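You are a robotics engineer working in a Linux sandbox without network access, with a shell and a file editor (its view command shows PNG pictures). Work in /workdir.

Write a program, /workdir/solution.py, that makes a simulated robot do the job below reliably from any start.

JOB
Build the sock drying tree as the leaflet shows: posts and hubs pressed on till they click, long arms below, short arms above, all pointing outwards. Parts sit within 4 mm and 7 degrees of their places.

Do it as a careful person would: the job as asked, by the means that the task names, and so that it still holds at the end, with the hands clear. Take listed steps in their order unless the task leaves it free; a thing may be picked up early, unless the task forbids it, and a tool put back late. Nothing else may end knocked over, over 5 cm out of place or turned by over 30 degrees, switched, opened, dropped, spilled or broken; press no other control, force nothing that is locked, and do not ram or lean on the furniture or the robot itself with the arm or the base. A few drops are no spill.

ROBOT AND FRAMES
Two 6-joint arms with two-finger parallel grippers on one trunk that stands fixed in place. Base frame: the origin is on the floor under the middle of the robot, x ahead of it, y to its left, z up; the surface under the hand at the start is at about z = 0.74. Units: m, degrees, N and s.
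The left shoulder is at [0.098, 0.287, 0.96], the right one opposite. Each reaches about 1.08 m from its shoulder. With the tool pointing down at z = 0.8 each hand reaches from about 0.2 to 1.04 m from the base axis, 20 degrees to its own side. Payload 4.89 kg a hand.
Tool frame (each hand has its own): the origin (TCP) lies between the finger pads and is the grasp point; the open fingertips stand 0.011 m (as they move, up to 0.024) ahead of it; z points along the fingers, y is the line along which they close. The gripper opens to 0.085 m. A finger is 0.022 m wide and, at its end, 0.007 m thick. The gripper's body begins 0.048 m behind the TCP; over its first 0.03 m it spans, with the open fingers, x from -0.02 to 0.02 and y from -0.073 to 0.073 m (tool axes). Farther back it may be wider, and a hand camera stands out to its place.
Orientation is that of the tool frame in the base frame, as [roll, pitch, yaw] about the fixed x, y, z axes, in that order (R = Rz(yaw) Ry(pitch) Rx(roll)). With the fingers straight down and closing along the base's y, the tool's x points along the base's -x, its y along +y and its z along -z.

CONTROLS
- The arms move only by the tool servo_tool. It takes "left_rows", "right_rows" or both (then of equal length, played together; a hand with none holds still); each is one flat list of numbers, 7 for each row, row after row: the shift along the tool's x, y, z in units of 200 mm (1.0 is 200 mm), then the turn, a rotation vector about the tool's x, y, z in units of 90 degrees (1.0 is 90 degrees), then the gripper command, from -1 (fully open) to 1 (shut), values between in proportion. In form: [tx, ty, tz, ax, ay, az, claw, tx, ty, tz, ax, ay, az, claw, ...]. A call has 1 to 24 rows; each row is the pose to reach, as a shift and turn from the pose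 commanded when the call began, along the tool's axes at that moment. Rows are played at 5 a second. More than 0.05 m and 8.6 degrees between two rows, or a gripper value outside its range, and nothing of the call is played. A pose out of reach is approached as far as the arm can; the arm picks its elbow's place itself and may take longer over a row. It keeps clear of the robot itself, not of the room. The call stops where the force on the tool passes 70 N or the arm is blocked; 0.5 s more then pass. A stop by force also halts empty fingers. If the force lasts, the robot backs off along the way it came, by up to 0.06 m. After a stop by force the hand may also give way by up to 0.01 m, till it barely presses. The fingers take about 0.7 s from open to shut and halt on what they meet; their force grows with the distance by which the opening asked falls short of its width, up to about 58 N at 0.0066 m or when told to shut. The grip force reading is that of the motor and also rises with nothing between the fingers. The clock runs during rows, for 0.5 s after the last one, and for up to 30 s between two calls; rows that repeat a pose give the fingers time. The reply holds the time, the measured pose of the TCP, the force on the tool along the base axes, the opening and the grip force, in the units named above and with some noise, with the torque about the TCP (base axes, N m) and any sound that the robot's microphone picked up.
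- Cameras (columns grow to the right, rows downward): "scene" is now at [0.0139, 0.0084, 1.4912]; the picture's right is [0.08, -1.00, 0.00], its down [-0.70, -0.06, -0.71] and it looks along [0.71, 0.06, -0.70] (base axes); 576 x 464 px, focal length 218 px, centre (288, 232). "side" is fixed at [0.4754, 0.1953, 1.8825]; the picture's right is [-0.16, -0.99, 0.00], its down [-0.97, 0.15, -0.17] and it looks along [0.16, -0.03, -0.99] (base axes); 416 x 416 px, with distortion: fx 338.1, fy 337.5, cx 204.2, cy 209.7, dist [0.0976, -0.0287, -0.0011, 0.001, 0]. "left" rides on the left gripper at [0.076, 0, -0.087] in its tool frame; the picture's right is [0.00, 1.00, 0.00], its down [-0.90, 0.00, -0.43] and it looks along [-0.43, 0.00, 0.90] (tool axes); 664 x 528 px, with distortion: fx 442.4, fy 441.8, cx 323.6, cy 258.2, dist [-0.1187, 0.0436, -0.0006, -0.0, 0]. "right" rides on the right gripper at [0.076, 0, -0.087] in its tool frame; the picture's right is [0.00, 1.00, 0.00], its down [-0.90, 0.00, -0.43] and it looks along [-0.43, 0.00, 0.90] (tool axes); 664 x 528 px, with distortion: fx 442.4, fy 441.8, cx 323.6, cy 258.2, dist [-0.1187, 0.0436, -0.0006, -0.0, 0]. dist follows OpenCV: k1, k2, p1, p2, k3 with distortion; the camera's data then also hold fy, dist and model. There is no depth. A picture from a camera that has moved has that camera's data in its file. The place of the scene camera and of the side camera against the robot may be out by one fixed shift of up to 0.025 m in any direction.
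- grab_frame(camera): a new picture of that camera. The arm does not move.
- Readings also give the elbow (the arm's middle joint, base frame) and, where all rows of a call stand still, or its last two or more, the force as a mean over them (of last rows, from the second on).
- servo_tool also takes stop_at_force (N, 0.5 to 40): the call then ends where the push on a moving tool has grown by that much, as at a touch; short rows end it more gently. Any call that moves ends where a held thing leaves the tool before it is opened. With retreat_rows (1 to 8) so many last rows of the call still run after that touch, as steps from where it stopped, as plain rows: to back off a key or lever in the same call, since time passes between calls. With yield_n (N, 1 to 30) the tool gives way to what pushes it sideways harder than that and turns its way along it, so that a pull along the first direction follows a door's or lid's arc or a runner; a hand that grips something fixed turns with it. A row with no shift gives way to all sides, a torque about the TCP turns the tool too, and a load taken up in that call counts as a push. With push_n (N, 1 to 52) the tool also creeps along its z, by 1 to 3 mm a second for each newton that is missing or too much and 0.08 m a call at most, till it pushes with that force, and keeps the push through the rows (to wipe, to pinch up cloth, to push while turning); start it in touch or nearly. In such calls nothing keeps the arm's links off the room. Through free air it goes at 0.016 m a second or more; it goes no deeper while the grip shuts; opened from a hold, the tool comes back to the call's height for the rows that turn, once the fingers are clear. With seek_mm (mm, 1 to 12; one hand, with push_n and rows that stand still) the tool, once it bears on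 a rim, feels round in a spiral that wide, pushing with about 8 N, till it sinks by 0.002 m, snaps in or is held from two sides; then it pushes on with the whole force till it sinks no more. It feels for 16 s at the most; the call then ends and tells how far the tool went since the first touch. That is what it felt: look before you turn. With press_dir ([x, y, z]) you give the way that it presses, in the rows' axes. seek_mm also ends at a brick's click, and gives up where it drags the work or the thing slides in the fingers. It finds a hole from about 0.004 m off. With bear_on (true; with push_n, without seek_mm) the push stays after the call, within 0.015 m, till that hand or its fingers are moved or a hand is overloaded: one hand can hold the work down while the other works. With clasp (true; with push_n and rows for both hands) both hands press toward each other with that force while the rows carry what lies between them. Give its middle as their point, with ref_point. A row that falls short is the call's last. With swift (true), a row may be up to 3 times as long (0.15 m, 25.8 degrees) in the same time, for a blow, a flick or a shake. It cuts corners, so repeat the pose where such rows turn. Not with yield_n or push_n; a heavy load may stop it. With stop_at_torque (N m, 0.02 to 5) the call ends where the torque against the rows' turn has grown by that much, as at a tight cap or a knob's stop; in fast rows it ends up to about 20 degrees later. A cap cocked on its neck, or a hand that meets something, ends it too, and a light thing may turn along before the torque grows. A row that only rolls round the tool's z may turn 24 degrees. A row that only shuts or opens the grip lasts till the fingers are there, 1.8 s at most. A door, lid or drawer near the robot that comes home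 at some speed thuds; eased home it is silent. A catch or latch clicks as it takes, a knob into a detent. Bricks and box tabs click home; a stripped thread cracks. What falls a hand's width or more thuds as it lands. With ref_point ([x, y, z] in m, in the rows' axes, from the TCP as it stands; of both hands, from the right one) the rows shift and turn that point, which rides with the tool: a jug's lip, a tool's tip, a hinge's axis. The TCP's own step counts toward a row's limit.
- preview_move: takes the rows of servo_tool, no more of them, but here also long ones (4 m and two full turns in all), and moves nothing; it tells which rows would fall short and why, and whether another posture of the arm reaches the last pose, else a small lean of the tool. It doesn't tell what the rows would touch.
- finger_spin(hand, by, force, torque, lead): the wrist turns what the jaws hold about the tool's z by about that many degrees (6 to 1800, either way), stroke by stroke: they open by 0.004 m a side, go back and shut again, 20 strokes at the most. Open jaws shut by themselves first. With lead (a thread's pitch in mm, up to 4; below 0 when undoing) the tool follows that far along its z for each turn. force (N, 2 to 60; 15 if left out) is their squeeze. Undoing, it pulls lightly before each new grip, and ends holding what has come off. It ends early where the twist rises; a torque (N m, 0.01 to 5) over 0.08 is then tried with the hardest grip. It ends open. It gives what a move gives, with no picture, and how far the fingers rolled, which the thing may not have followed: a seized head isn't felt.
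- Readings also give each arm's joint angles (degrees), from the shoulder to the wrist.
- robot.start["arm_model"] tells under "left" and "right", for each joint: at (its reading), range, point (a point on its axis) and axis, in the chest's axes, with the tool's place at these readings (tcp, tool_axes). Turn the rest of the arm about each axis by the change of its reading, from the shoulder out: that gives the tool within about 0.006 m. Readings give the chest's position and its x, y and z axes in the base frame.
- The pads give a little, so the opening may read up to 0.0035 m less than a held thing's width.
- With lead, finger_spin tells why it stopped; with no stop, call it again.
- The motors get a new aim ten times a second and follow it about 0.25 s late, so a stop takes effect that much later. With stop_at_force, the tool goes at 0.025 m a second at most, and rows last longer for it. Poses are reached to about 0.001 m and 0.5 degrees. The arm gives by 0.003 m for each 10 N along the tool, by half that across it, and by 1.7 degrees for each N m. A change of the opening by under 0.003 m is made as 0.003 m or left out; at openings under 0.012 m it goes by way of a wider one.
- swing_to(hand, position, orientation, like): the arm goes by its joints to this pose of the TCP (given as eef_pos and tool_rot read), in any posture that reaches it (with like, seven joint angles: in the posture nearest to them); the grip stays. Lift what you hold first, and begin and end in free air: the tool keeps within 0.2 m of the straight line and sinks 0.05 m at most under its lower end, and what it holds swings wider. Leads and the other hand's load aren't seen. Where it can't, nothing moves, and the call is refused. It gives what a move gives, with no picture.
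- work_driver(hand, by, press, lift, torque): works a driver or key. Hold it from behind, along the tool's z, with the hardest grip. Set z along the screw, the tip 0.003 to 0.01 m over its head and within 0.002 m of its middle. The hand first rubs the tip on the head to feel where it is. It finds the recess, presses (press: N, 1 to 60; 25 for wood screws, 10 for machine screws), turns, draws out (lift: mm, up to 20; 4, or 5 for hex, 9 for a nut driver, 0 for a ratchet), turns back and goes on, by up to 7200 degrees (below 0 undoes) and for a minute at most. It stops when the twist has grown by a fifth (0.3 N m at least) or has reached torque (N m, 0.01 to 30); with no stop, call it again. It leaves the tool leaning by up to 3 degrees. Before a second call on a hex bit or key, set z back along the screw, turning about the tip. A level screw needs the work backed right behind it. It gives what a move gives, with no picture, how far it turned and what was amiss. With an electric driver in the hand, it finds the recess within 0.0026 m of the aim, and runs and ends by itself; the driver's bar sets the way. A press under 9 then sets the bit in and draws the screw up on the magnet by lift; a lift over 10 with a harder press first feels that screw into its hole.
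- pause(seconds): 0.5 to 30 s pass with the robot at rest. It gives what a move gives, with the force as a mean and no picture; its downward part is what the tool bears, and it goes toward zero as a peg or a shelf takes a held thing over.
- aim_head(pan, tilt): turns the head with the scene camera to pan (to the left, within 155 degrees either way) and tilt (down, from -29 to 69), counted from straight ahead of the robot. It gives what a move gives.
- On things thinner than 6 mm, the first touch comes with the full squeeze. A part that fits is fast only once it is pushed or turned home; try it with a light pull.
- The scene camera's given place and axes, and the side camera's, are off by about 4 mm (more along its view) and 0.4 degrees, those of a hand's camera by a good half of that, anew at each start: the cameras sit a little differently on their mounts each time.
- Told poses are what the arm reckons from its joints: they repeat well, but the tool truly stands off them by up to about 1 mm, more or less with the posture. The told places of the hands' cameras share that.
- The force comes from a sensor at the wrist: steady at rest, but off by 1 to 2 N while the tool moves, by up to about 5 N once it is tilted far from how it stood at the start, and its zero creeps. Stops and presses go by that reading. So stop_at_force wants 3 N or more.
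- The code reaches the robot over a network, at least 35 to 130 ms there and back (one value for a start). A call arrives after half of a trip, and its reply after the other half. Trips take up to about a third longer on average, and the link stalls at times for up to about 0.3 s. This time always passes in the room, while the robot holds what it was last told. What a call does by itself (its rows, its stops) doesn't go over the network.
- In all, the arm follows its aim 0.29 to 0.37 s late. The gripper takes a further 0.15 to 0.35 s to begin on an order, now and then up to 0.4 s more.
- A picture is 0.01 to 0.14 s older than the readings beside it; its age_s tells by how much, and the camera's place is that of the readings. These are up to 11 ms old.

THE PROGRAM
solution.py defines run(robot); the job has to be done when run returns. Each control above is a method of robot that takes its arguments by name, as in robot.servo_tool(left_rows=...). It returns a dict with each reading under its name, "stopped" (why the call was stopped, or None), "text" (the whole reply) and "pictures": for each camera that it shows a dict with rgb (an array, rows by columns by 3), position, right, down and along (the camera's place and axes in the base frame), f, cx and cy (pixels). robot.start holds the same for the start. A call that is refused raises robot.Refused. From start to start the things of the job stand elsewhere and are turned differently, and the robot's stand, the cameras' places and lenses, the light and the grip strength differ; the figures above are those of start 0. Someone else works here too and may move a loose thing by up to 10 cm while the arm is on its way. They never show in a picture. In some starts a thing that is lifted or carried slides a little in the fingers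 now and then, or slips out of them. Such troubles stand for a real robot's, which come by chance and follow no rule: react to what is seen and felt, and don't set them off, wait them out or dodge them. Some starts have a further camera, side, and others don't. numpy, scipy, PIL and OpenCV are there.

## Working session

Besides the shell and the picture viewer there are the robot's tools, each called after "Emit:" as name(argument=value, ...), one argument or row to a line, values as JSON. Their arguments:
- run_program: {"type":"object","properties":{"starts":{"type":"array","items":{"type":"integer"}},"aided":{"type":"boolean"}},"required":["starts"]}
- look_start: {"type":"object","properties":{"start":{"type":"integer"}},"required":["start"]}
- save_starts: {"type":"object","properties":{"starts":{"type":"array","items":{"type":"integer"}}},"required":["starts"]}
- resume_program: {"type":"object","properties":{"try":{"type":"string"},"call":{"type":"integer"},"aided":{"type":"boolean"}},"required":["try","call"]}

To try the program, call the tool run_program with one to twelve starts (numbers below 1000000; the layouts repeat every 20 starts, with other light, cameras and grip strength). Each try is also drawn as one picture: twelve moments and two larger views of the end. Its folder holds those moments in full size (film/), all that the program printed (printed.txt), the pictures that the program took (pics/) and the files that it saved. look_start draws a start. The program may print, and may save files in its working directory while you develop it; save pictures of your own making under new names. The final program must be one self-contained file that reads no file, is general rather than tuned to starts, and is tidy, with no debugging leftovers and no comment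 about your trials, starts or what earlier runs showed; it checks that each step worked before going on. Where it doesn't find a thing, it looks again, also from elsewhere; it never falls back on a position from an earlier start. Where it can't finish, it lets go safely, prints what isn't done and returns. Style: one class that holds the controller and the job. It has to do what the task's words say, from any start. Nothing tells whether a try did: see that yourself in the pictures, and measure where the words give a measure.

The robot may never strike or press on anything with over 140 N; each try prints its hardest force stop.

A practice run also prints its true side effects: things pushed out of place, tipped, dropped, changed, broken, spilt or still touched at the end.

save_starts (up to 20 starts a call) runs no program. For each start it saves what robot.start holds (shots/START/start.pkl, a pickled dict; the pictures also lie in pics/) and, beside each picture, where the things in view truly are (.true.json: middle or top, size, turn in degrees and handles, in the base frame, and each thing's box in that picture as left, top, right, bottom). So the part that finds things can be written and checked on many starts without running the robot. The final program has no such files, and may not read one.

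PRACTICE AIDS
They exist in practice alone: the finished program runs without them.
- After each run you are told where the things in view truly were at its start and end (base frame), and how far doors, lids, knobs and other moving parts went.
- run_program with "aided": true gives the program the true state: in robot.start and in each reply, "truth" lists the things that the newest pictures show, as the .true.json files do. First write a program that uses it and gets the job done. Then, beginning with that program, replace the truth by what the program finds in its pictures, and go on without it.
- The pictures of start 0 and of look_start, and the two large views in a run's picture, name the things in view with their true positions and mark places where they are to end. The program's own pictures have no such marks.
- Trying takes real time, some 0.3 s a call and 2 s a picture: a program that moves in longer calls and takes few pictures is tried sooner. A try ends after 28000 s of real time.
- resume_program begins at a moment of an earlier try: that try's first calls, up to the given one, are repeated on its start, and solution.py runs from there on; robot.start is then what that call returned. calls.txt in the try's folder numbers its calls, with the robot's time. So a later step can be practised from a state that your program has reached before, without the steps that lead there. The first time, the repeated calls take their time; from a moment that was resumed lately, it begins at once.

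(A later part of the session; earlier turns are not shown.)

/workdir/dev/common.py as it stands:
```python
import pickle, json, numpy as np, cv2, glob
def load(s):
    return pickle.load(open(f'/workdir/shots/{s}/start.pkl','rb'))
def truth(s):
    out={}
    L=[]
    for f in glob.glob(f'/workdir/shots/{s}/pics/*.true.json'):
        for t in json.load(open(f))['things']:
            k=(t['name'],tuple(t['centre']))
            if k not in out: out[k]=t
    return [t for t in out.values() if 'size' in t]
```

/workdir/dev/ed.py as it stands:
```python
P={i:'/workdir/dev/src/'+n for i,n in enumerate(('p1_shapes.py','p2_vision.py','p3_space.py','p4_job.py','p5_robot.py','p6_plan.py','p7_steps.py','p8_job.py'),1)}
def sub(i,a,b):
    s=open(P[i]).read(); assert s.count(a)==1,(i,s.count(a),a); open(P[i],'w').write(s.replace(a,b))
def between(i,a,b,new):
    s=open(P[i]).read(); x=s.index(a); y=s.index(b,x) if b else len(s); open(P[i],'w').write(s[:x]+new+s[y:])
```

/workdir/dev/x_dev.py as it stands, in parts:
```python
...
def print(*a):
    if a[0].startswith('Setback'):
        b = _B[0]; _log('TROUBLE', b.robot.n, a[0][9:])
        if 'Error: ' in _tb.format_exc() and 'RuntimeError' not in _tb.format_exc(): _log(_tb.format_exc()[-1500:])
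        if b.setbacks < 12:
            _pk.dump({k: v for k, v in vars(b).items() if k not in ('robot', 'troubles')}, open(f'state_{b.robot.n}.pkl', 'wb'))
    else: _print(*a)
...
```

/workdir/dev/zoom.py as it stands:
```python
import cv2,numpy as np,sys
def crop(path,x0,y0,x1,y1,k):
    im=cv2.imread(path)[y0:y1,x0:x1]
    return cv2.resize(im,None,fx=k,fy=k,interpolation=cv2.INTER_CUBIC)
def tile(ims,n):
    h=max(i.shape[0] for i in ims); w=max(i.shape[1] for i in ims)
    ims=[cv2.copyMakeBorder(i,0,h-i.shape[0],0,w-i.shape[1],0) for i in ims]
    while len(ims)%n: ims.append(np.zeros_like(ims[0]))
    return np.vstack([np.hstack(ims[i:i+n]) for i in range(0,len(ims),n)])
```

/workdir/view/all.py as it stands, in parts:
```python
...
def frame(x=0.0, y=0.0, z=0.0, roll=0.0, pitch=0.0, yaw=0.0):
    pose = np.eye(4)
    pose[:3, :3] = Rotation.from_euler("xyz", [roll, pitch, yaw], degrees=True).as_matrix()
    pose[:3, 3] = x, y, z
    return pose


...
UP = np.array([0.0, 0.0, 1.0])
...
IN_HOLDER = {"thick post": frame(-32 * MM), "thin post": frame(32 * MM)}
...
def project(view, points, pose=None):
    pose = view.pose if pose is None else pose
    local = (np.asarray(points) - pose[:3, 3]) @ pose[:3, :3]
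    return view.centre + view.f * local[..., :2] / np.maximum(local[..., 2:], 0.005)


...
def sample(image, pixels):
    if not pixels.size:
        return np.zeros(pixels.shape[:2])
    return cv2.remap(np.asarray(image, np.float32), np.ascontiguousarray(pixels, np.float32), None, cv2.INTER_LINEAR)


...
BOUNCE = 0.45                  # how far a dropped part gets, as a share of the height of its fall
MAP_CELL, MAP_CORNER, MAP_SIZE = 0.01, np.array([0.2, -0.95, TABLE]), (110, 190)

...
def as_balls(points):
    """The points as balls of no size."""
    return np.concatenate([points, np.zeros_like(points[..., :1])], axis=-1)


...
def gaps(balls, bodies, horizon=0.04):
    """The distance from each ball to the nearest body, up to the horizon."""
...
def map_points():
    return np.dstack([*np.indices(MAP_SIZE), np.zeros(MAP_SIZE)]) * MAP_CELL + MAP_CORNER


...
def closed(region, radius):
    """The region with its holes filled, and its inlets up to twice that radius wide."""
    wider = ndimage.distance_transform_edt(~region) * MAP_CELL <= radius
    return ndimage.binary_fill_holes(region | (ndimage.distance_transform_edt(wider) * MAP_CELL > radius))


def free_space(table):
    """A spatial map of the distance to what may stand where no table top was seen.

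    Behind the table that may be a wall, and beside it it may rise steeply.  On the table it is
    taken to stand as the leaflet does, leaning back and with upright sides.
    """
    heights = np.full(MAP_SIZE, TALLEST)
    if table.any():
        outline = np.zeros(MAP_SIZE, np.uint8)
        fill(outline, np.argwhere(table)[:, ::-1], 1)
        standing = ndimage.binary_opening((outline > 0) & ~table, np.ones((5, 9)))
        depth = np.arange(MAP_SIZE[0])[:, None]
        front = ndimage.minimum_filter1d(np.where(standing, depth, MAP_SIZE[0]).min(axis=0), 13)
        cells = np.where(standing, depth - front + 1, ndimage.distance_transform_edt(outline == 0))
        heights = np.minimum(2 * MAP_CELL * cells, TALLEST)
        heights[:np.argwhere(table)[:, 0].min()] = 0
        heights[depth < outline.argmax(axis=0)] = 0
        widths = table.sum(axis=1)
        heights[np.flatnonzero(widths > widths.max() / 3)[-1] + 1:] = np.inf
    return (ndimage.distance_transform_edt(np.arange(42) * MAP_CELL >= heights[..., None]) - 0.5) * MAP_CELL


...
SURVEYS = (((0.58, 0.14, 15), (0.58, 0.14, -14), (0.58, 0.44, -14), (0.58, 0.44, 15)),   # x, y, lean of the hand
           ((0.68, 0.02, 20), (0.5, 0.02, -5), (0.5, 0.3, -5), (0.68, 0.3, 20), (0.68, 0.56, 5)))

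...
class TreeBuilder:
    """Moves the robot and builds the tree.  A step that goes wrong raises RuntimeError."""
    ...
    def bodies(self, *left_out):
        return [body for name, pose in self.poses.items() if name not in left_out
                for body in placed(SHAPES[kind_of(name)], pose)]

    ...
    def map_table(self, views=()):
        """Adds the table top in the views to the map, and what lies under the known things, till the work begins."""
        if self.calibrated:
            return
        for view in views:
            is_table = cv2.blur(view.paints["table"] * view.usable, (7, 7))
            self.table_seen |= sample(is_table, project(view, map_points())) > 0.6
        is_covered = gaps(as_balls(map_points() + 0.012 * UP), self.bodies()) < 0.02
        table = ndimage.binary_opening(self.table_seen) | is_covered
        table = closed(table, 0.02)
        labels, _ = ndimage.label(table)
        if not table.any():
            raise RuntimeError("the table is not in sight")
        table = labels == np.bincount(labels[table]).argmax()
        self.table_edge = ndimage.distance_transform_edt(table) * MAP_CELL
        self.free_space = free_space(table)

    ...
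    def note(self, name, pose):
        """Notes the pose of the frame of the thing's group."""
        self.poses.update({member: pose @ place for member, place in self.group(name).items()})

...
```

```bash
cd /workdir; cat dev/t50.py dev/t51.py; ls dev/maps | tr '\n' ' '; cat dev/dry.py; cat dev/t42.py; cat dev/wrap.py dev/x_dev.py
```

```text
from rl import *
ims=[]
for a in sys.argv[1:]:
    d,n=a.split(':'); b=state(d,int(n))
    h=(b.free_space<0).sum(2)*MAP_CELL
    im=np.dstack([b.table_seen*255,np.clip(b.table_edge*1000,0,255),np.clip(h*800,0,255)]).astype(np.uint8)
    im=cv2.resize(im[::-1,::-1],None,fx=3.6,fy=3.6,interpolation=cv2.INTER_NEAREST).copy(); cv2.putText(im,a,(5,20),0,0.6,(255,255,255),2); ims.append(im)
cv2.imwrite('../view/a.png',tile(ims,2))
# cache the survey views' table evidence of each logged run
from rl import *
os.makedirs('maps',exist_ok=True)
for f in sorted(glob.glob('/workdir/runs/0*/dev.txt'))[::-1]:
    d=f.split('/')[-2]
    if int(d[:3])<15 or not os.path.exists(f[:-7]+'log.pkl') or os.path.exists(f'maps/{d}.pkl') or hash(d)%1: continue
    lines=open(f).read().split('\n'); first=[int(m[1]) for l in lines if (m:=re.match(r'\s*\[(\d+)\] identify',l))]
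    cal=[int(m[1]) for l in lines if (m:=re.match(r'\s*\[(\d+)\] sight foot',l))]
    if not first or not cal: continue
    L=[]
    with open(f[:-7]+'log.pkl','rb') as g:
        while True:
            try: n,name,kw,r=pickle.load(g)
            except EOFError: break
            L.append(Record(n=n,name=name,kw=kw,r=r))
            if n>cal[0]: break
    last=max(n for n in first if n<=cal[0]); b=builder(L); ev=[]
    for k in frames(L):
        if k<=last:
            v=view_at(b,k); px=project(v,map_points())
            ev.append((sample(cv2.blur(v.paints['table']*v.usable,(7,7)),px).astype(np.float16),sample(cv2.blur(v.usable*1.,(7,7)),px).astype(np.float16)))
    poses={e.name:e.pose for e in events(d,'identify') if e.n<=last}
    leaf=[t for e in L for t in e.r.get('truth') or [] if t['name']=='leaflet']
    pickle.dump((ev,poses,leaf[:1]),open(f'maps/{d}.pkl','wb')); print(d,len(ev),len(poses),leaf[:1] and {k:leaf[0][k] for k in ('centre','size','yaw')},flush=True)
017_start16.pkl 017_start19.pkl 017_start22.pkl 017_start23.pkl 017_start24.pkl 017_start25.pkl 017_start26.pkl 017_start27.pkl 017_start28.pkl 017_start29.pkl 017_start31.pkl 017_start32.pkl 020_start0.pkl 020_start1.pkl 020_start10.pkl 020_start12.pkl 020_start14.pkl 020_start17.pkl 020_start3.pkl 020_start5.pkl 020_start6.pkl 020_start8.pkl 021_start10.pkl 021_start12.pkl 021_start13.pkl 021_start14.pkl 021_start2.pkl 021_start5.pkl 021_start7.pkl 021_start9.pkl 023_start103.pkl 023_start106.pkl 024_start120.pkl 024_start122.pkl 024_start125.pkl 024_start126.pkl 024_start128.pkl 024_start129.pkl 024_start130.pkl 024_start132.pkl 024_start133.pkl 024_start135.pkl 024_start136.pkl 024_start138.pkl # kinematic dry run of planning and routes: dry.py seed layouts...
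from rl import *
import rl
from collections import Counter
class Refused(Exception): pass
LOG=[]
def _l(*a): LOG.append(a)
rl._log=_l
rl.print=lambda m:LOG.append(('TROUBLE',0,m[9:-1]))
class Dry(TreeBuilder):
    def play(s,hand,poses,**o):
        s.aims[hand]=s.tools[hand]=poses[-1]; s.robot.n+=1; s.rows+=len(poses); s.forces[hand]=0
        if s.openings[hand]>0: s.widths[hand]=s.openings[hand]
        else: s.widths[hand]=GRASPS[kind_of(s.cur)].width
    def feel(s,hand,goal,force,step=0.005):
        if hand in s.loads and force==4 and step!=.005: return True
        s.play(hand,[goal]); return False
    def look(s,hand): return None
    def past_load(s,h,v): return v
    def locate(s,*a): pass
    def weigh_up(s,*a): return True
    def calibrate(s,hand): s.calibrated[hand]=s.poses["foot"]
    def pick(s,hand,name,grasp):
        s.cur=name; s.trace+=hand[0] if name not in s.seen else hand[0].upper(); s.seen.add(name)
        if name!='foot' and name not in s.rack and s.rng and s.rng.random()<s.p_move and s.is_on_table(name):
            for _ in range(30):
                a=s.rng.uniform(0,6.28); r=s.rng.uniform(.03,.1); p=shifted(s.poses[name],r*np.cos(a),r*np.sin(a))@frame(yaw=s.rng.uniform(-30,30))
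                balls=carried(part_balls(kind_of(name)),p[None])
                if gaps(balls,s.bodies(name)).min()>.012 and map_value(s.table_edge,balls).min()>.01:
                    s.poses[name]=p; s.p_move=0; s.trace+='~'; raise RuntimeError('moved')
        super().pick(hand,name,grasp)
    def drag_out(s,name):
        s.cur=name; s.trace+='D'; super().drag_out(name); k=kind_of(name); p=s.poses[name]; c=middle_of(SHAPES[k],p)
        if np.linalg.norm((c-s.poses['foot'][:3,3])[:2])>.11:
            ax=p[:3,0] if abs(p[2,0])<.7 else None
            r=min(rests(k),key=lambda r:-r[2,:3]@p[2,:3]) ; s.poses[name]=frame(*c[:2],TABLE,yaw=yaw_of(p)+np.random.default_rng(s.robot.n).uniform(-15,15))@r
    def enter(s,hand,home,depth): s.play(hand,[home]); return home
    def press_on(s,*a): return True
    def search(s): s.astray.clear()
    def look_at(s,*a):
        super().look_at(*a); return s.tools
    def sits(s,*a): return True
    def choose_site(s):
        r=super().choose_site(); LOG.append(('site',ps(r).round(0).tolist(),map_value(s.table_edge,[r[:3,3]])[0].round(2))); return r
    def follow(s,hand,courses):
        if hand in s.loads:
            ld=s.loads[hand]; p=np.vstack([np.linspace(a,b,12) for a,b in zip(courses,courses[1:])])
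            e=map_value(s.table_edge,[middle_of(SHAPES[kind_of(ld.name)],t@ld.grip) for t in tools_on(p)]); LOG.append(('edge',ld.name,e[0],e.min(),e[-1]))
            for a,b in zip(courses,courses[1:]):
                q=np.linspace(a,b,8); m=np.array([middle_of(SHAPES[kind_of(ld.name)],t@ld.grip) for t in tools_on(q)])
                P=.4*np.exp(-map_value(s.table_edge,m)/(.45*np.maximum(m[:,2]-TABLE,.02))); LOG.append(('risk',1.5*row_count(a,b)/5,P.mean()))
        super().follow(hand,courses)
    def line_up(s,hand,seat):
        r=super().line_up(hand,seat); ld=s.loads[hand]; m=middle_of(SHAPES[kind_of(ld.name)],s.tools[hand]@ld.grip)
        LOG.append(('seat',.4*np.exp(-map_value(s.table_edge,[m])[0]/(.45*(m[2]-TABLE))))); return r
def make(k,seed):
    b=Dry.__new__(Dry); vars(b).update(pickle.load(open(f'states/{k}.pkl','rb')))
    b.robot=Record(n=0,Refused=Refused); b.rows=0; b.trace=''; b.seen=set(); b.rng=np.random.default_rng([k,seed]) if seed else None; b.p_move=.15
    ref=TreeBuilder.__init__.__code__.co_names
    for a,v in dict(calibrated=set(HANDS),picks=Counter(),setbacks=0,failed=Counter(),forces={},drags=0,knocks=0).items():
        if not hasattr(b,a): setattr(b,a,v)
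    b.troubles=(RuntimeError,); b.picks={name: np.zeros((2, len(GRASPS[kind].costs))) for kind in GRASPS for name in names_of(kind)}
    b.calibrated={}; b.map_table(); b.calibrated={h:b.poses["foot"] for h in HANDS}
    if seed:
        for g in ['holder']+[n for n in b.poses if n not in b.rack]:
            b.note(g,b.poses[g]@frame(*b.rng.normal(0,.0005,2),yaw=b.rng.normal(0,.2)))
    return b
if __name__=='__main__':
  for seed in eval(sys.argv[1]):
    for k in map(int,sys.argv[2:]):
        b=make(k,seed); t=time.time(); LOG.clear(); err=''
        try: b.build()
        except RuntimeError as e: err='FAILED '+str(e)
        tr=Counter(str(a[2]) for a in LOG if a[0]=='TROUBLE' and str(a[2])!='moved')
        print(k,seed,f'{time.time()-t:.0f}s',[a[1:] for a in LOG if a[0]=='site'][:1],b.trace,b.rows,err,dict(tr) or '','carry %.0f s exposure %.2f seat %.3f'%(sum(a[1] for a in LOG if a[0]=='risk'),sum(a[1]*a[2] for a in LOG if a[0]=='risk'),np.mean([a[1] for a in LOG if a[0]=='seat'])),flush=True)
from rl import *
ims=[]
def draw(b,label):
    im=np.zeros((*MAP_SIZE,3),np.uint8); h=(b.free_space<0).sum(2)
    im[...,2]=np.clip(h*6,0,255); im[...,1]=(b.table_edge>0)*90+b.table_seen*60
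    for n,p in b.poses.items():
        c=((middle_of(SHAPES[kind_of(n)],p)-MAP_CORNER)/MAP_CELL).astype(int); cv2.circle(im,(int(c[1]),int(c[0])),1,(255,255,255),-1)
    im=cv2.resize(im[::-1,::-1],None,fx=1.8,fy=1.8,interpolation=cv2.INTER_NEAREST); cv2.putText(im,label,(3,190),0,.45,(255,255,0),1); ims.append(im)
    x=np.argwhere(b.table_edge>0)[:,0]*MAP_CELL+.2; return x.min().round(2),x.max().round(2)
if __name__=='__main__':
  for a in sys.argv[1:]:
    if ':' in a: b=state(*a.split(':'))
    else:
        b=TreeBuilder.__new__(TreeBuilder); vars(b).update(pickle.load(open(f'states/{a}.pkl','rb'))); b.map_table()
    print(a,draw(b,a),end='; ')
  while len(ims)%4: ims.append(ims[0]*0)
  cv2.imwrite('../view/a.png',np.vstack([np.hstack(ims[i:i+4]) for i in range(0,len(ims),4)]))


# ======== DEV WRAPPER ========
import pickle as _pk, time as _time, traceback as _tb
def _log(*a):
    with open('dev.txt','a') as f: f.write(' '.join(map(str,a))+'\n')
class _Proxy:
    def __init__(s, robot):
        s._r = robot; s.start = robot.start; s.Refused = robot.Refused; s.n = 0; s.log = []; s.t = 0; s.truth=robot.start.get('truth')
        s._keep('start', {}, robot.start)
    def _keep(s, name, kw, r):
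        q = dict(r)
        if q.get('pictures'):
            q['pictures'] = {k: {**p, 'rgb': cv2.imencode('.png', p['rgb'])[1]} for k, p in q['pictures'].items()}
        with open('log.pkl', 'ab') as f: _pk.dump((s.n, name, kw, q), f)
    def __getattr__(s, name):
        def call(**kw):
            s.n += 1
            r = getattr(s._r, name)(**kw)
            s._keep(name, kw, r); s.t = r.get('time', s.t)
            if r.get('truth'): s.truth=r['truth']
            if r.get('stopped') or r.get('heard'):
                _log(f'  [{s.n} t={s.t}] stopped={(r.get("stopped") or "")[:110]} heard={r.get("heard")}')
            return r
        return call
def _ps(p): return np.r_[p[:3,3]*1000,Rotation.from_matrix(p[:3,:3]).as_euler('xyz',degrees=True)].round(1).tolist()
_B = []
def _pose(p): return _ps(p)
class Dev(TreeBuilder):
    inject = None
    def pick(s, hand, name, grasp):
        _log(f'[{s.robot.n} t={s.robot.t}] pick', hand, name, grasp); return super().pick(hand, name, grasp)
    def refine(s, *a):
        s.last = super().refine(*a); return s.last
    def locate(s, views, name, focus=None):
        try: super().locate(views, name, focus)
        finally:
            r = s.last; _log(f'  [{s.robot.n}] sight {name} {_ps(r.pose)} sc {r.score:.2f} f {r.found:.2f} v {r.in_sight:.2f}')
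    def identify(s, views, kind, stance):
        before = list(s.astray); super().identify(views, kind, stance)
        for n in before:
            if n not in s.astray: _log(f'  [{s.robot.n}] identify {n} {_ps(s.poses[n])} sc 0 f 0')
    def weigh_up(s, hand, view):
        ld = s.loads[hand]; g = ld.grip; ok = None
        try:
            ok = super().weigh_up(hand, view); return ok
        finally:
            _log(f'  [{s.robot.n}] load {ld.name} {_ps(inverse(PADS) @ ld.grip @ inverse(g) @ PADS)} sc {ok} f 0')
    def calibrate(s, hand):
        m = s.mounts[hand]; super().calibrate(hand)
        if s.mounts[hand] is not m: _log(f'  [{s.robot.n}] calibrate foot {_ps(s.poses["foot"])} sc 0 f 0', _ps(inverse(m) @ s.mounts[hand]))
    def enter(s, hand, home, depth):
        s.home = home; s.npush = 0; return super().enter(hand, home, depth)
    def push(s, hand, force):
        a = s.left_over(hand, s.home); super().push(hand, force)
        _log(f'  [{s.robot.n}] push {force} {s.loads[hand].name} {a*1000:.1f} -> {s.left_over(hand, s.home)*1000:.1f}')
    def sits(s, name, views):
        r = examine(views, SHAPES[kind_of(name)], s.poses[name], IN_SEAT, s.bodies(name), reaches=(5, 3, 2, 2))
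        _log(f'  [{s.robot.n}] sits {name} {_ps(inverse(s.poses[name]) @ r.pose)} sc {r.score:.2f} f {r.found:.2f} v {r.in_sight:.2f}')
        return r.is_good and is_home(r.pose, s.poses[name], FAR_BLUR)
    def choose_site(s):
        r = super().choose_site(); _log('site', _ps(r)); return r
    def choose_spot(s, name, *a):
        w = super().choose_spot(name, *a); _log('spot', name, w and (w.hand, w.grasp, _ps(w.spot), round(w.cost, 2))); return w
    def drag_out(s, name):
        _log(f'[{s.robot.n}] DRAG', name, _ps(s.poses[name])); return super().drag_out(name)
_print = print
def print(*a):
    if a[0].startswith('Setback'):
        b = _B[0]; _log('TROUBLE', b.robot.n, a[0][9:])
        if 'Error: ' in _tb.format_exc() and 'RuntimeError' not in _tb.format_exc(): _log(_tb.format_exc()[-1500:])
        if b.setbacks < 12:
            _pk.dump({k: v for k, v in vars(b).items() if k not in ('robot', 'troubles')}, open(f'state_{b.robot.n}.pkl', 'wb'))
    else: _print(*a)
def run(robot):
    b = Dev(_Proxy(robot)); _B[:] = [b]; t = _time.time(); err = ''
    try: b.work()
    except Exception as e: err = repr(e); _log(_tb.format_exc()[-1500:])
    _print('real', round(_time.time() - t), 'sim', b.robot.t, 'setbacks', b.setbacks, err)
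```

```bash
cd /workdir/dev; cat rl.py | head -60; cat > t52.py <<'E'
# old and new table maps from cached evidence
from rl import *
def bodies_of(poses):
    b=TreeBuilder.__new__(TreeBuilder); b.tree={'foot':np.eye(4)}; b.rack={'holder':np.eye(4),**IN_HOLDER}; b.poses={}
    for n,p in poses.items():
        p=np.array(p); b.note(n,p if p.shape==(4,4) else frame(*p[:3]/1000,*p[3:]))
    return b.bodies()
def biggest(t):
    l,_=ndimage.label(t); return l==np.bincount(l[t]).argmax()
def close_only(region,radius):
    wider = ndimage.distance_transform_edt(~region) * MAP_CELL <= radius
    return region | (ndimage.distance_transform_edt(wider) * MAP_CELL > radius)
def old(ev,cov):
    seen=np.any([t>.6 for t,u in ev],axis=0); return biggest(ndimage.binary_fill_holes(close_only(ndimage.binary_opening(seen)|cov,.02)))
def new(ev,cov,w=2,r=.02):
    votes=sum(np.where(t>.6,w,-1.*(u>.9)) for t,u in ev)
    t=close_only(ndimage.binary_opening(votes>0)|cov,r)
    holes,_=ndimage.label(~t); t|=np.bincount(holes.ravel())[holes]<150
    return biggest(t)
def leafmask(leaf):
    P=map_points(); c=np.array(leaf['centre']); a=np.radians(leaf['yaw']); d=P[...,:2]-c[:2]
    u=d@[np.cos(a),np.sin(a)]; v=d@[-np.sin(a),np.cos(a)]
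    return (abs(u)<leaf['size'][0]/2)&(abs(v)<leaf['size'][1]/2)
if __name__=='__main__':
    ims=[]
    for f in sys.argv[1:]:
        ev,poses,leaf=pickle.load(open(f,'rb')); ev=[(t.astype(float),u.astype(float)) for t,u in ev]
        cov=gaps(as_balls(map_points()+.012*UP),bodies_of(poses))<.02
        o,n=old(ev,cov),new(ev,cov); L=leafmask(leaf[0]) if leaf else o*False
        print(f[5:-4],len(ev),len(poses),'area',o.sum(),n.sum(),'in leaflet',(o&L).sum(),(n&L).sum(),'of',L.sum(),'holes',ndimage.label(~n)[1]-1)
        im=np.dstack([o*200,n*200,L*255]).astype(np.uint8)
        im=cv2.resize(im[::-1,::-1],None,fx=2,fy=2,interpolation=cv2.INTER_NEAREST).copy(); cv2.putText(im,f[5:-4],(3,210),0,.45,(255,255,255),1); ims.append(im)
    while len(ims)%4: ims.append(ims[0]*0)
    cv2.imwrite('../view/a.png',np.vstack([np.hstack(ims[i:i+4]) for i in range(0,len(ims),4)]))
E
python t52.py maps/024* maps/021* maps/023*
```

```text
# replay helpers
import sys,pickle,time,glob,json; sys.path.insert(0,'/workdir/dev')
import os; os.environ['OMP_NUM_THREADS']=os.environ['OPENBLAS_NUM_THREADS']='1'
_src=''.join(open(f).read() for f in sorted(glob.glob('/workdir/dev/src/p[1-9]*.py'))); open('/workdir/view/all.py','w').write(_src); exec(compile(_src,'/workdir/view/all.py','exec'))
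from zoom import tile
from common import load,truth
np.set_printoptions(precision=4,suppress=True,linewidth=200)
def readlog(d):
    out=[]
    with open(sorted(glob.glob(f'/workdir/runs/{d}*'))[0]+'/log.pkl','rb') as f:
        while True:
            try: n,name,kw,r=pickle.load(f)
            except EOFError: break
            out.append(Record(n=n,name=name,kw=kw,r=r))
    return out
def dec(r):
    r=dict(r)
    if r.get('pictures'): r['pictures']={k:{**p,'rgb':cv2.imdecode(p['rgb'],1)} for k,p in r['pictures'].items()}
    return r
class Fake:
    Refused=KeyError
    def __init__(s,log): s.log=log; s.start=dec(log[0].r)
    def grab_frame(s,camera): return dec(s.cur.r)
def builder(log): return TreeBuilder(Fake(log))
def view_at(b,n):
    log=b.robot.log
    for e in log[:n]:
        if 'left_eef_pos' in e.r: b.read(e.r)
    b.robot.cur=log[n]; return b.look(log[n].kw['camera'])
def frames(log): return [e.n for e in log if e.name=='grab_frame']
def bgr(v): return np.clip(v.rgb[:,:,::-1]*(0.6+0.4*v.usable[...,None])*1.15,0,255).astype(np.uint8)
def over(v,shape,others=(),k=3,crop=True):
    e=visible_edges(v,shape,list(others)); im=cv2.resize(bgr(v),None,fx=k,fy=k,interpolation=cv2.INTER_CUBIC)
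    if not len(e.place): return im
    m=match_edges(v,e,2); uv=project(v,e.place)
    for u,o,w in zip(uv,m.offset,m.weight): cv2.circle(im,tuple(np.round((u+.5)*k-.5).astype(int)),1,(0,255,0) if abs(o)<1 and w>.2 else (255,0,255),-1)
    lo=np.clip((uv.min(0)-12)*k,0,None).astype(int); hi=((uv.max(0)+12)*k).astype(int)
    return im[lo[1]:hi[1],lo[0]:hi[0]] if crop else im
def fitto(im,w,h):
    k=min(w/im.shape[1],h/im.shape[0]); return cv2.resize(im,None,fx=k,fy=k,interpolation=cv2.INTER_AREA)
def ps(p): return np.r_[p[:3,3]*1000,Rotation.from_matrix(p[:3,:3]).as_euler('xyz',degrees=True)].round(2)
def pm(v):
    col=dict(teal=(255,255,0),orange=(0,128,255),wood=(0,0,160),white=(255,255,255),black=(255,0,255),table=(0,80,0))
    return (sum(v.paints[k][...,None]*np.array(c) for k,c in col.items())*(0.4+0.6*v.usable[...,None])).clip(0,255).astype(np.uint8)
NAME={'round foot':'foot','post holder':'holder'}
def true_pose(t):
    k=NAME.get(t['name'],t['name']); c=t['centre']; yaw=t.get('yaw',0)
    if k in('knob hub','thin post'): yaw+=45
    p=frame(c[0],c[1],c[2]-t['size'][2]/2,yaw=yaw)
    if k=='long arm': p=p@frame(-0.08275)
    if k=='short arm': p=p@frame(-0.05775)
    return k,p
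import re
def devlines(d): return open(sorted(glob.glob(f'/workdir/runs/{d}*'))[0]+'/dev.txt').read().split('\n')
def seats_of(d,L,upto=10**9):
    out={}
    for l in devlines(d):
        m=re.match(r'\s*\[(\d+)\] calibrate .*\[([^\[]*)\]\s*$',l)
        if m:
            v=eval(m[2]); h=L[int(m[1])].kw['camera']
024_start120 8 12 area 8925 8909 in leaflet 6 4 of 815 holes 0
024_start122 8 12 area 8888 8844 in leaflet 6 6 of 798 holes 0
024_start125 8 12 area 9025 8987 in leaflet 7 3 of 798 holes 0
024_start126 8 12 area 8819 8758 in leaflet 17 2 of 807 holes 0
024_start128 8 12 area 8842 8659 in leaflet 32 24 of 815 holes 0
024_start129 8 12 area 8618 8551 in leaflet 7 3 of 811 holes 0
024_start130 44 12 area 9999 8622 in leaflet 809 18 of 809 holes 0
024_start132 8 12 area 8882 8623 in leaflet 49 13 of 798 holes 0
024_start133 8 12 area 8766 8715 in leaflet 14 7 of 812 holes 0
024_start135 8 12 area 8822 8663 in leaflet 25 15 of 811 holes 0
024_start136 8 12 area 9044 9006 in leaflet 26 11 of 815 holes 0
024_start138 8 12 area 8817 8758 in leaflet 9 6 of 809 holes 0
021_start10 44 12 area 9294 8478 in leaflet 363 17 of 809 holes 0
021_start12 8 12 area 8900 8726 in leaflet 4 4 of 798 holes 0
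021_start13 8 12 area 8818 8754 in leaflet 26 11 of 812 holes 0
021_start14 8 12 area 8916 8881 in leaflet 7 7 of 817 holes 0
021_start2 8 12 area 8989 8954 in leaflet 4 4 of 798 holes 0
021_start5 8 12 area 8912 8897 in leaflet 2 1 of 798 holes 0
021_start7 8 12 area 8965 8794 in leaflet 43 28 of 812 holes 0
021_start9 8 12 area 8671 8602 in leaflet 15 4 of 811 holes 0
023_start103 8 12 area 8854 8757 in leaflet 67 31 of 840 holes 0
023_start106 8 12 area 9067 9023 in leaflet 48 32 of 807 holes 0
```

View /workdir/view/a.png

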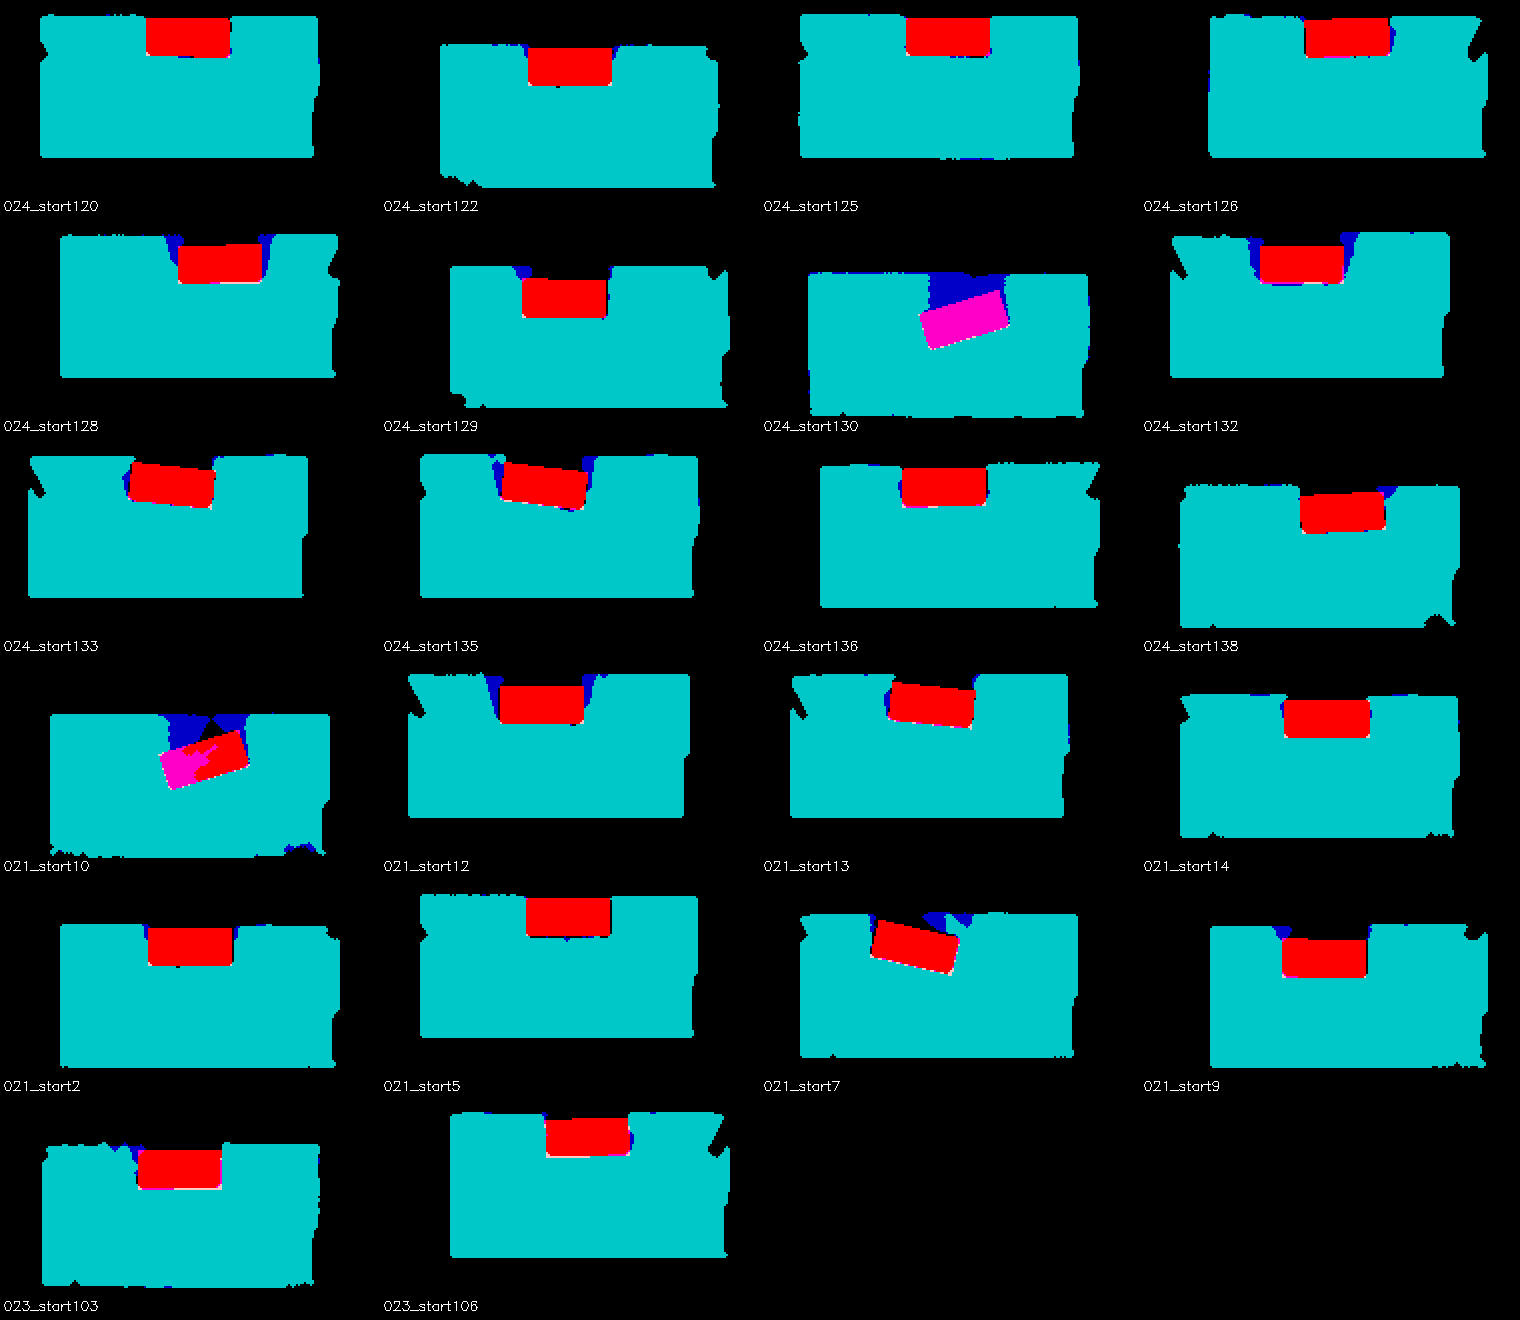

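```bash
cd /workdir/dev; python t52.py maps/017* maps/020*; grep -n "table_seen" *.py src/*.py | grep -v "^final_v1\|^sol_015" | cut -c1-160; grep -n "closed(" src/*.py; grep -n "def sample" -A8 src/p2*; grep -n "def project" -A8 src/p2*
```

```text
017_start16 8 12 area 8846 8808 in leaflet 4 1 of 815 holes 0
017_start19 8 12 area 8817 8752 in leaflet 39 15 of 811 holes 0
017_start22 8 12 area 8943 8900 in leaflet 6 4 of 798 holes 0
017_start23 8 12 area 9062 8977 in leaflet 53 31 of 840 holes 0
017_start24 8 12 area 8988 8918 in leaflet 12 11 of 812 holes 0
017_start25 8 12 area 8894 8885 in leaflet 5 3 of 798 holes 0
017_start26 8 12 area 8896 8850 in leaflet 18 11 of 807 holes 0
017_start27 8 12 area 8976 8834 in leaflet 32 27 of 812 holes 0
017_start28 8 12 area 8874 8677 in leaflet 38 16 of 815 holes 0
017_start29 8 12 area 8738 8629 in leaflet 25 14 of 811 holes 0
017_start31 8 12 area 8908 8840 in leaflet 7 6 of 798 holes 0
017_start32 8 12 area 8895 8686 in leaflet 34 18 of 798 holes 0
020_start0 8 12 area 8880 8862 in leaflet 19 15 of 815 holes 0
020_start1 8 12 area 8907 8855 in leaflet 15 9 of 806 holes 0
020_start10 8 12 area 8293 7960 in leaflet 33 16 of 809 holes 0
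020_start12 8 12 area 8908 8721 in leaflet 4 3 of 798 holes 0
020_start14 8 12 area 8901 8861 in leaflet 8 7 of 817 holes 0
020_start17 8 12 area 9040 9015 in leaflet 6 4 of 798 holes 0
020_start3 8 12 area 8840 8804 in leaflet 4 4 of 840 holes 0
020_start5 8 12 area 8901 8883 in leaflet 3 1 of 798 holes 0
020_start6 8 12 area 8910 8864 in leaflet 33 15 of 807 holes 0
020_start8 8 12 area 8740 8570 in leaflet 12 2 of 816 holes 0
e2.py:48:        table = ndimage.binary_opening(self.table_seen) | (gaps(points, self.bodies()) < 0.02)
e2.py:50:        table = ndimage.binary_opening(self.table_seen) | is_covered
t2.py:20:    pickle.dump((b.poses,b.table_seen),open(f'/workdir/view/stock_{s}.pkl','wb'))
t3.py:15:    b.table_seen=(m[...,0]>x0)&(m[...,0]<x0+.71)&(np.abs(m[...,1]-(xs[:,1].max()+xs[:,1].min())/2)<.69)&~((l[...,0]<.21)&(l[...,1]<.097))
t42.py:5:    im[...,2]=np.clip(h*6,0,255); im[...,1]=(b.table_edge>0)*90+b.table_seen*60
t50.py:6:    im=np.dstack([b.table_seen*255,np.clip(b.table_edge*1000,0,255),np.clip(h*800,0,255)]).astype(np.uint8)
src/p5_robot.py:23:        self.table_seen = np.zeros(MAP_SIZE, bool)
src/p5_robot.py:25:        self.free_space = free_space(self.table_seen)
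src/p5_robot.py:201:            self.table_seen |= sample(is_table, project(view, map_points())) > 0.6
src/p5_robot.py:203:        table = ndimage.binary_opening(self.table_seen) | is_covered
src/p3_space.py:104:def closed(region, radius):
src/p5_robot.py:204:        table = closed(table, 0.02)
src/p5_robot.py:249:        area, spread = (self.table_edge > 0, ANYHOW) if may_lie else (closed(self.table_edge > 0, 0.1), NEAR_TABLE)
87:def sample(image, pixels):
88-    if not pixels.size:
89-        return np.zeros(pixels.shape[:2])
90-    return cv2.remap(np.asarray(image, np.float32), np.ascontiguousarray(pixels, np.float32), None, cv2.INTER_LINEAR)
91-
92-
93-def fill(image, pixels, value):
94-    outline = np.clip(pixels * 16, -2e5, 2e5).round().astype(np.int32)
95-    cv2.fillConvexPoly(image, cv2.convexHull(outline), value, shift=4)
74:def project(view, points, pose=None):
75-    pose = view.pose if pose is None else pose
76-    local = (np.asarray(points) - pose[:3, 3]) @ pose[:3, :3]
77-    return view.centre + view.f * local[..., :2] / np.maximum(local[..., 2:], 0.005)
78-
79-
80-def on_level(view, pixels, height):
81-    """Where the pixels' rays meet the level plane at that height."""
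82-    pixels = np.asarray(pixels, float)
```

```bash
cd /workdir/dev; cat > e6.py <<'E'
from ed import *
between(3,'def closed(region, radius):','def free_space','''def closed(region, radius):
    """The region with its inlets up to twice that radius wide filled, and the holes that a part may leave."""
    wider = ndimage.distance_transform_edt(~region) * MAP_CELL <= radius
    region = region | (ndimage.distance_transform_edt(wider) * MAP_CELL > radius)
    holes, _ = ndimage.label(~region)
    return region | (np.bincount(holes.ravel())[holes] * MAP_CELL ** 2 < LARGEST_PATCH)


''')
sub(3,'''MAP_CELL, MAP_CORNER''','''LARGEST_PATCH = 0.03           # the area of table, in square metres, that one part may hide
MAP_CELL, MAP_CORNER''')
sub(5,'''        self.table_seen = np.zeros(MAP_SIZE, bool)
''','''        self.table_votes = np.zeros(MAP_SIZE)  # above nil where the views so far speak for table top
''')
sub(5,'free_space(self.table_seen)','free_space(self.table_votes > 0)')
between(5,'''            is_table = cv2.blur(view.paints["table"]''','''        labels, _ = ndimage.label(table)''','''            pixels = project(view, map_points())
            is_table = sample(cv2.blur(view.paints["table"] * view.usable, (7, 7)), pixels) > 0.6
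            is_in_view = sample(cv2.blur(1.0 * view.usable, (7, 7)), pixels) > 0.9
            self.table_votes += 2.0 * is_table - (is_in_view & ~is_table)
        self.table_votes[gaps(as_balls(map_points() + 0.012 * UP), self.bodies()) < 0.02] = np.inf
        table = closed(ndimage.binary_opening(self.table_votes > 0), 0.02)
''')
E
python e6.py; sed -i 's/    b.calibrated={}; b.map_table()/    b.table_votes=b.table_seen*1.; b.calibrated={}; b.map_table()/' dry.py; sed -i 's/b.table_seen\*255/(b.table_votes>0)*255/' t50.py; cat dryall.sh; cat sum.sh; grep -n "Setback\|TROUBLE\|identify\|site" ../runs/024_start130/dev.txt | head -40
```

```text
#!/bin/bash
cd /workdir/dev; python dry.py "$1" 0 1 2 3 4 5 6 7 8 9 > ../view/d1.txt 2>&1 &
sleep 1; python dry.py "$1" 10 11 12 13 14 15 16 17 18 19 > ../view/d2.txt 2>&1; wait; cat ../view/d1.txt ../view/d2.txt | sed 's/np.float64//g'
#!/bin/bash
cd /workdir
for d in runs/$1_*; do echo -n "$d: "; grep -h "TROUBLE\|DRAG\|INJECT\|Error" $d/dev.txt | grep -v "^    " | cut -c1-110 | uniq | head -${2:-14} | awk '{ printf "%s |", $0 }' | sed 's/long arm/L/g; s/short arm/S/g; s/TROUBLE/T/g; s/ the / /g; s/is not where it was/NW/g; s/stopped in row [0-9]* ([a-z]* hand)://g; s/; commanded[^|]*//g'; echo; done
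1:  [18] identify foot [492.5, 64.7, 740.0, 0.0, 0.0, 77.7] sc 0 f 0
2:  [18] identify holder [701.0, 328.0, 740.0, 0.0, 0.0, -72.2] sc 0 f 0
3:  [18] identify middle hub [534.7, -214.0, 740.0, 0.0, 0.0, 13.7] sc 0 f 0
4:  [18] identify knob hub [637.9, -468.7, 740.0, 0.0, 0.0, 17.3] sc 0 f 0
5:  [18] identify long arm 1 [466.7, 369.8, 740.0, 0.0, 0.0, -8.4] sc 0 f 0
6:  [18] identify long arm 2 [599.6, 198.4, 740.0, 0.0, 0.0, 7.7] sc 0 f 0
7:  [18] identify long arm 3 [489.2, 464.1, 740.0, 0.0, 0.0, 8.3] sc 0 f 0
8:  [18] identify long arm 4 [343.7, 270.4, 740.0, 0.0, 0.0, -7.6] sc 0 f 0
9:  [18] identify short arm 1 [499.0, -359.0, 740.0, 0.0, 0.0, 136.6] sc 0 f 0
10:  [18] identify short arm 2 [394.8, -412.5, 740.0, 0.0, 0.0, 4.0] sc 0 f 0
11:  [18] identify short arm 3 [383.5, -455.2, 740.0, 0.0, 0.0, -15.9] sc 0 f 0
12:TROUBLE 40 the short arm is not to be seen.
13:TROUBLE 80 the short arm is not to be seen.
14:  [98] identify short arm 4 [362.5, -129.1, 740.0, 0.0, 0.0, 90.6] sc 0 f 0
19:site [665.0, 25.0, 740.0, 0.0, 0.0, 60.0]
125:TROUBLE 340 the short arm is not where it was.
126:  [344] identify short arm 1 [525.3, -289.9, 740.0, 0.0, 0.0, 144.9] sc 0 f 0
160:TROUBLE 417 the right hand fell short of its aim.
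164:TROUBLE 423 the short arm has slid far in the fingers.
```

```bash
cd /workdir/dev; python - <<'E'
from ed import *
sub(4,'(0.5, 0.02, -5), (0.5, 0.3, -5)','(0.5, 0.02, -16), (0.5, 0.34, -16)')
E
./sum.sh 024 30; grep -n -B12 -A8 "not seen between" ../runs/024_start126/dev.txt | cut -c1-150
```

```text
runs/024_start120: T 65 right hand  held thing left tool. |
runs/024_start122: T 69 L has slid far in fingers. |T 91 left hand  held thing left tool. |T 349 S NW. |
runs/024_start125: 
runs/024_start126: T 43 L NW. |T 180 L is not seen between fingers. |T 206 L is not seen between fingers. |
runs/024_start128: 
runs/024_start129: T 121 middle hub NW. |
runs/024_start130: T 40 S is not to be seen. |T 80 S is not to be seen. |T 340 S NW. |T 417 right hand fell short of its aim. |T 423 S has slid far in fingers. |
runs/024_start132: T 58 knob hub NW. |T 240 L has slid far in fingers. |T 243 L has slid far in fingers. |T 246 L has slid far in fingers. |T 361 S has slid far in fingers. |T 466 S has slid far in fingers. |
runs/024_start133: 
runs/024_start135: T 51 left hand  held thing left tool. |T 123 left hand  held thing left tool. |T 360 right hand  held thing left tool. |
runs/024_start136: T 210 L NW. |T 308 S is not seen between fingers. |
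runs/024_start138: 
63-  [156] sight foot [715.9, -100.0, 740.0, 0.0, 0.0, -0.4] sc 0.97 f 0.94 v 0.80
64-  [158] load middle hub [0.0, -0.0, -0.0, 0.0, 0.0, -0.0] sc True f 0
65-  [158] sight foot [715.8, -100.0, 740.0, 0.0, 0.0, -0.5] sc 0.97 f 0.94 v 0.80
66-  [160 t=382.6] stopped=stopped in row 13 (right hand): the force on the tool changed by as much as was asked; the commanded pose now  heard=None
67-  [161] push 8 middle hub 1.8 -> 1.6
68-  [162] push 20 middle hub 1.6 -> 1.5
69-  [163 t=389.2] stopped= heard=snap
70-  [163] push 35 middle hub 1.5 -> 0.4
71-[166 t=394.6] pick left long arm 4 0
72-  [169] sight long arm 4 [558.5, 350.9, 740.0, 0.0, 0.0, 36.9] sc 0.95 f 0.92 v 1.00
73-  [171] sight long arm 4 [558.8, 351.2, 740.0, 0.0, 0.0, 36.9] sc 0.94 f 0.90 v 0.92
74-  [180] load long arm 4 [-0.0, 0.0, 0.0, 0.0, 0.0, 0.0] sc False f 0
75:TROUBLE 180 the long arm is not seen between the fingers.
76-  [183] load long arm 4 [-0.0, -0.0, -0.0, -0.0, -0.1, -0.2] sc True f 0
77-spot long arm 4 ('left', np.int64(0), [580.0, 277.2, 740.0, 0.0, 0.0, 90.0], np.float64(0.61))
78-  [187] load long arm 4 [0.2, 0.0, 0.1, 0.0, -0.4, -0.0] sc True f 0
79-  [190 t=462.6] stopped=stopped in row 9 (left hand): the force on the tool changed by as much as was asked; the commanded pose now li heard=None
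80-  [193] sight long arm 4 [579.8, 277.9, 740.0, 0.0, 0.0, 90.0] sc 0.95 f 0.88 v 0.91
81-[193 t=466.0] pick left long arm 4 0
82-  [195] sight long arm 4 [579.8, 277.5, 740.0, 0.0, 0.0, 90.0] sc 0.95 f 0.93 v 1.00
83-  [197] sight long arm 4 [579.9, 277.4, 740.0, 0.0, 0.0, 90.0] sc 0.95 f 0.92 v 0.92
84-  [206] load long arm 4 [-0.0, 0.0, 0.0, 0.0, 0.0, 0.0] sc False f 0
85:TROUBLE 206 the long arm is not seen between the fingers.
86-  [209] load long arm 4 [-0.0, 0.0, 0.0, 0.0, 0.0, 0.0] sc False f 0
87-spot long arm 4 None
88-  [214 t=538.5] stopped=stopped in row 22 (left hand): the force on the tool changed by as much as was asked; the commanded pose now l heard=None
89-  [221] identify long arm 4 [681.4, 369.6, 740.0, 0.0, 0.0, 179.6] sc 0 f 0
90-spot long arm 4 ('left', np.int64(3), [580.0, 277.2, 740.0, 0.0, 0.0, 90.0], np.float64(0.18))
91-[221 t=551.9] pick left long arm 4 3
92-  [224] sight long arm 4 [681.6, 369.7, 740.0, 0.0, 0.0, 179.7] sc 0.97 f 0.90 v 0.70
93-  [226] sight long arm 4 [681.5, 369.5, 740.0, 0.0, 0.0, 179.6] sc 0.96 f 0.89 v 0.70
```

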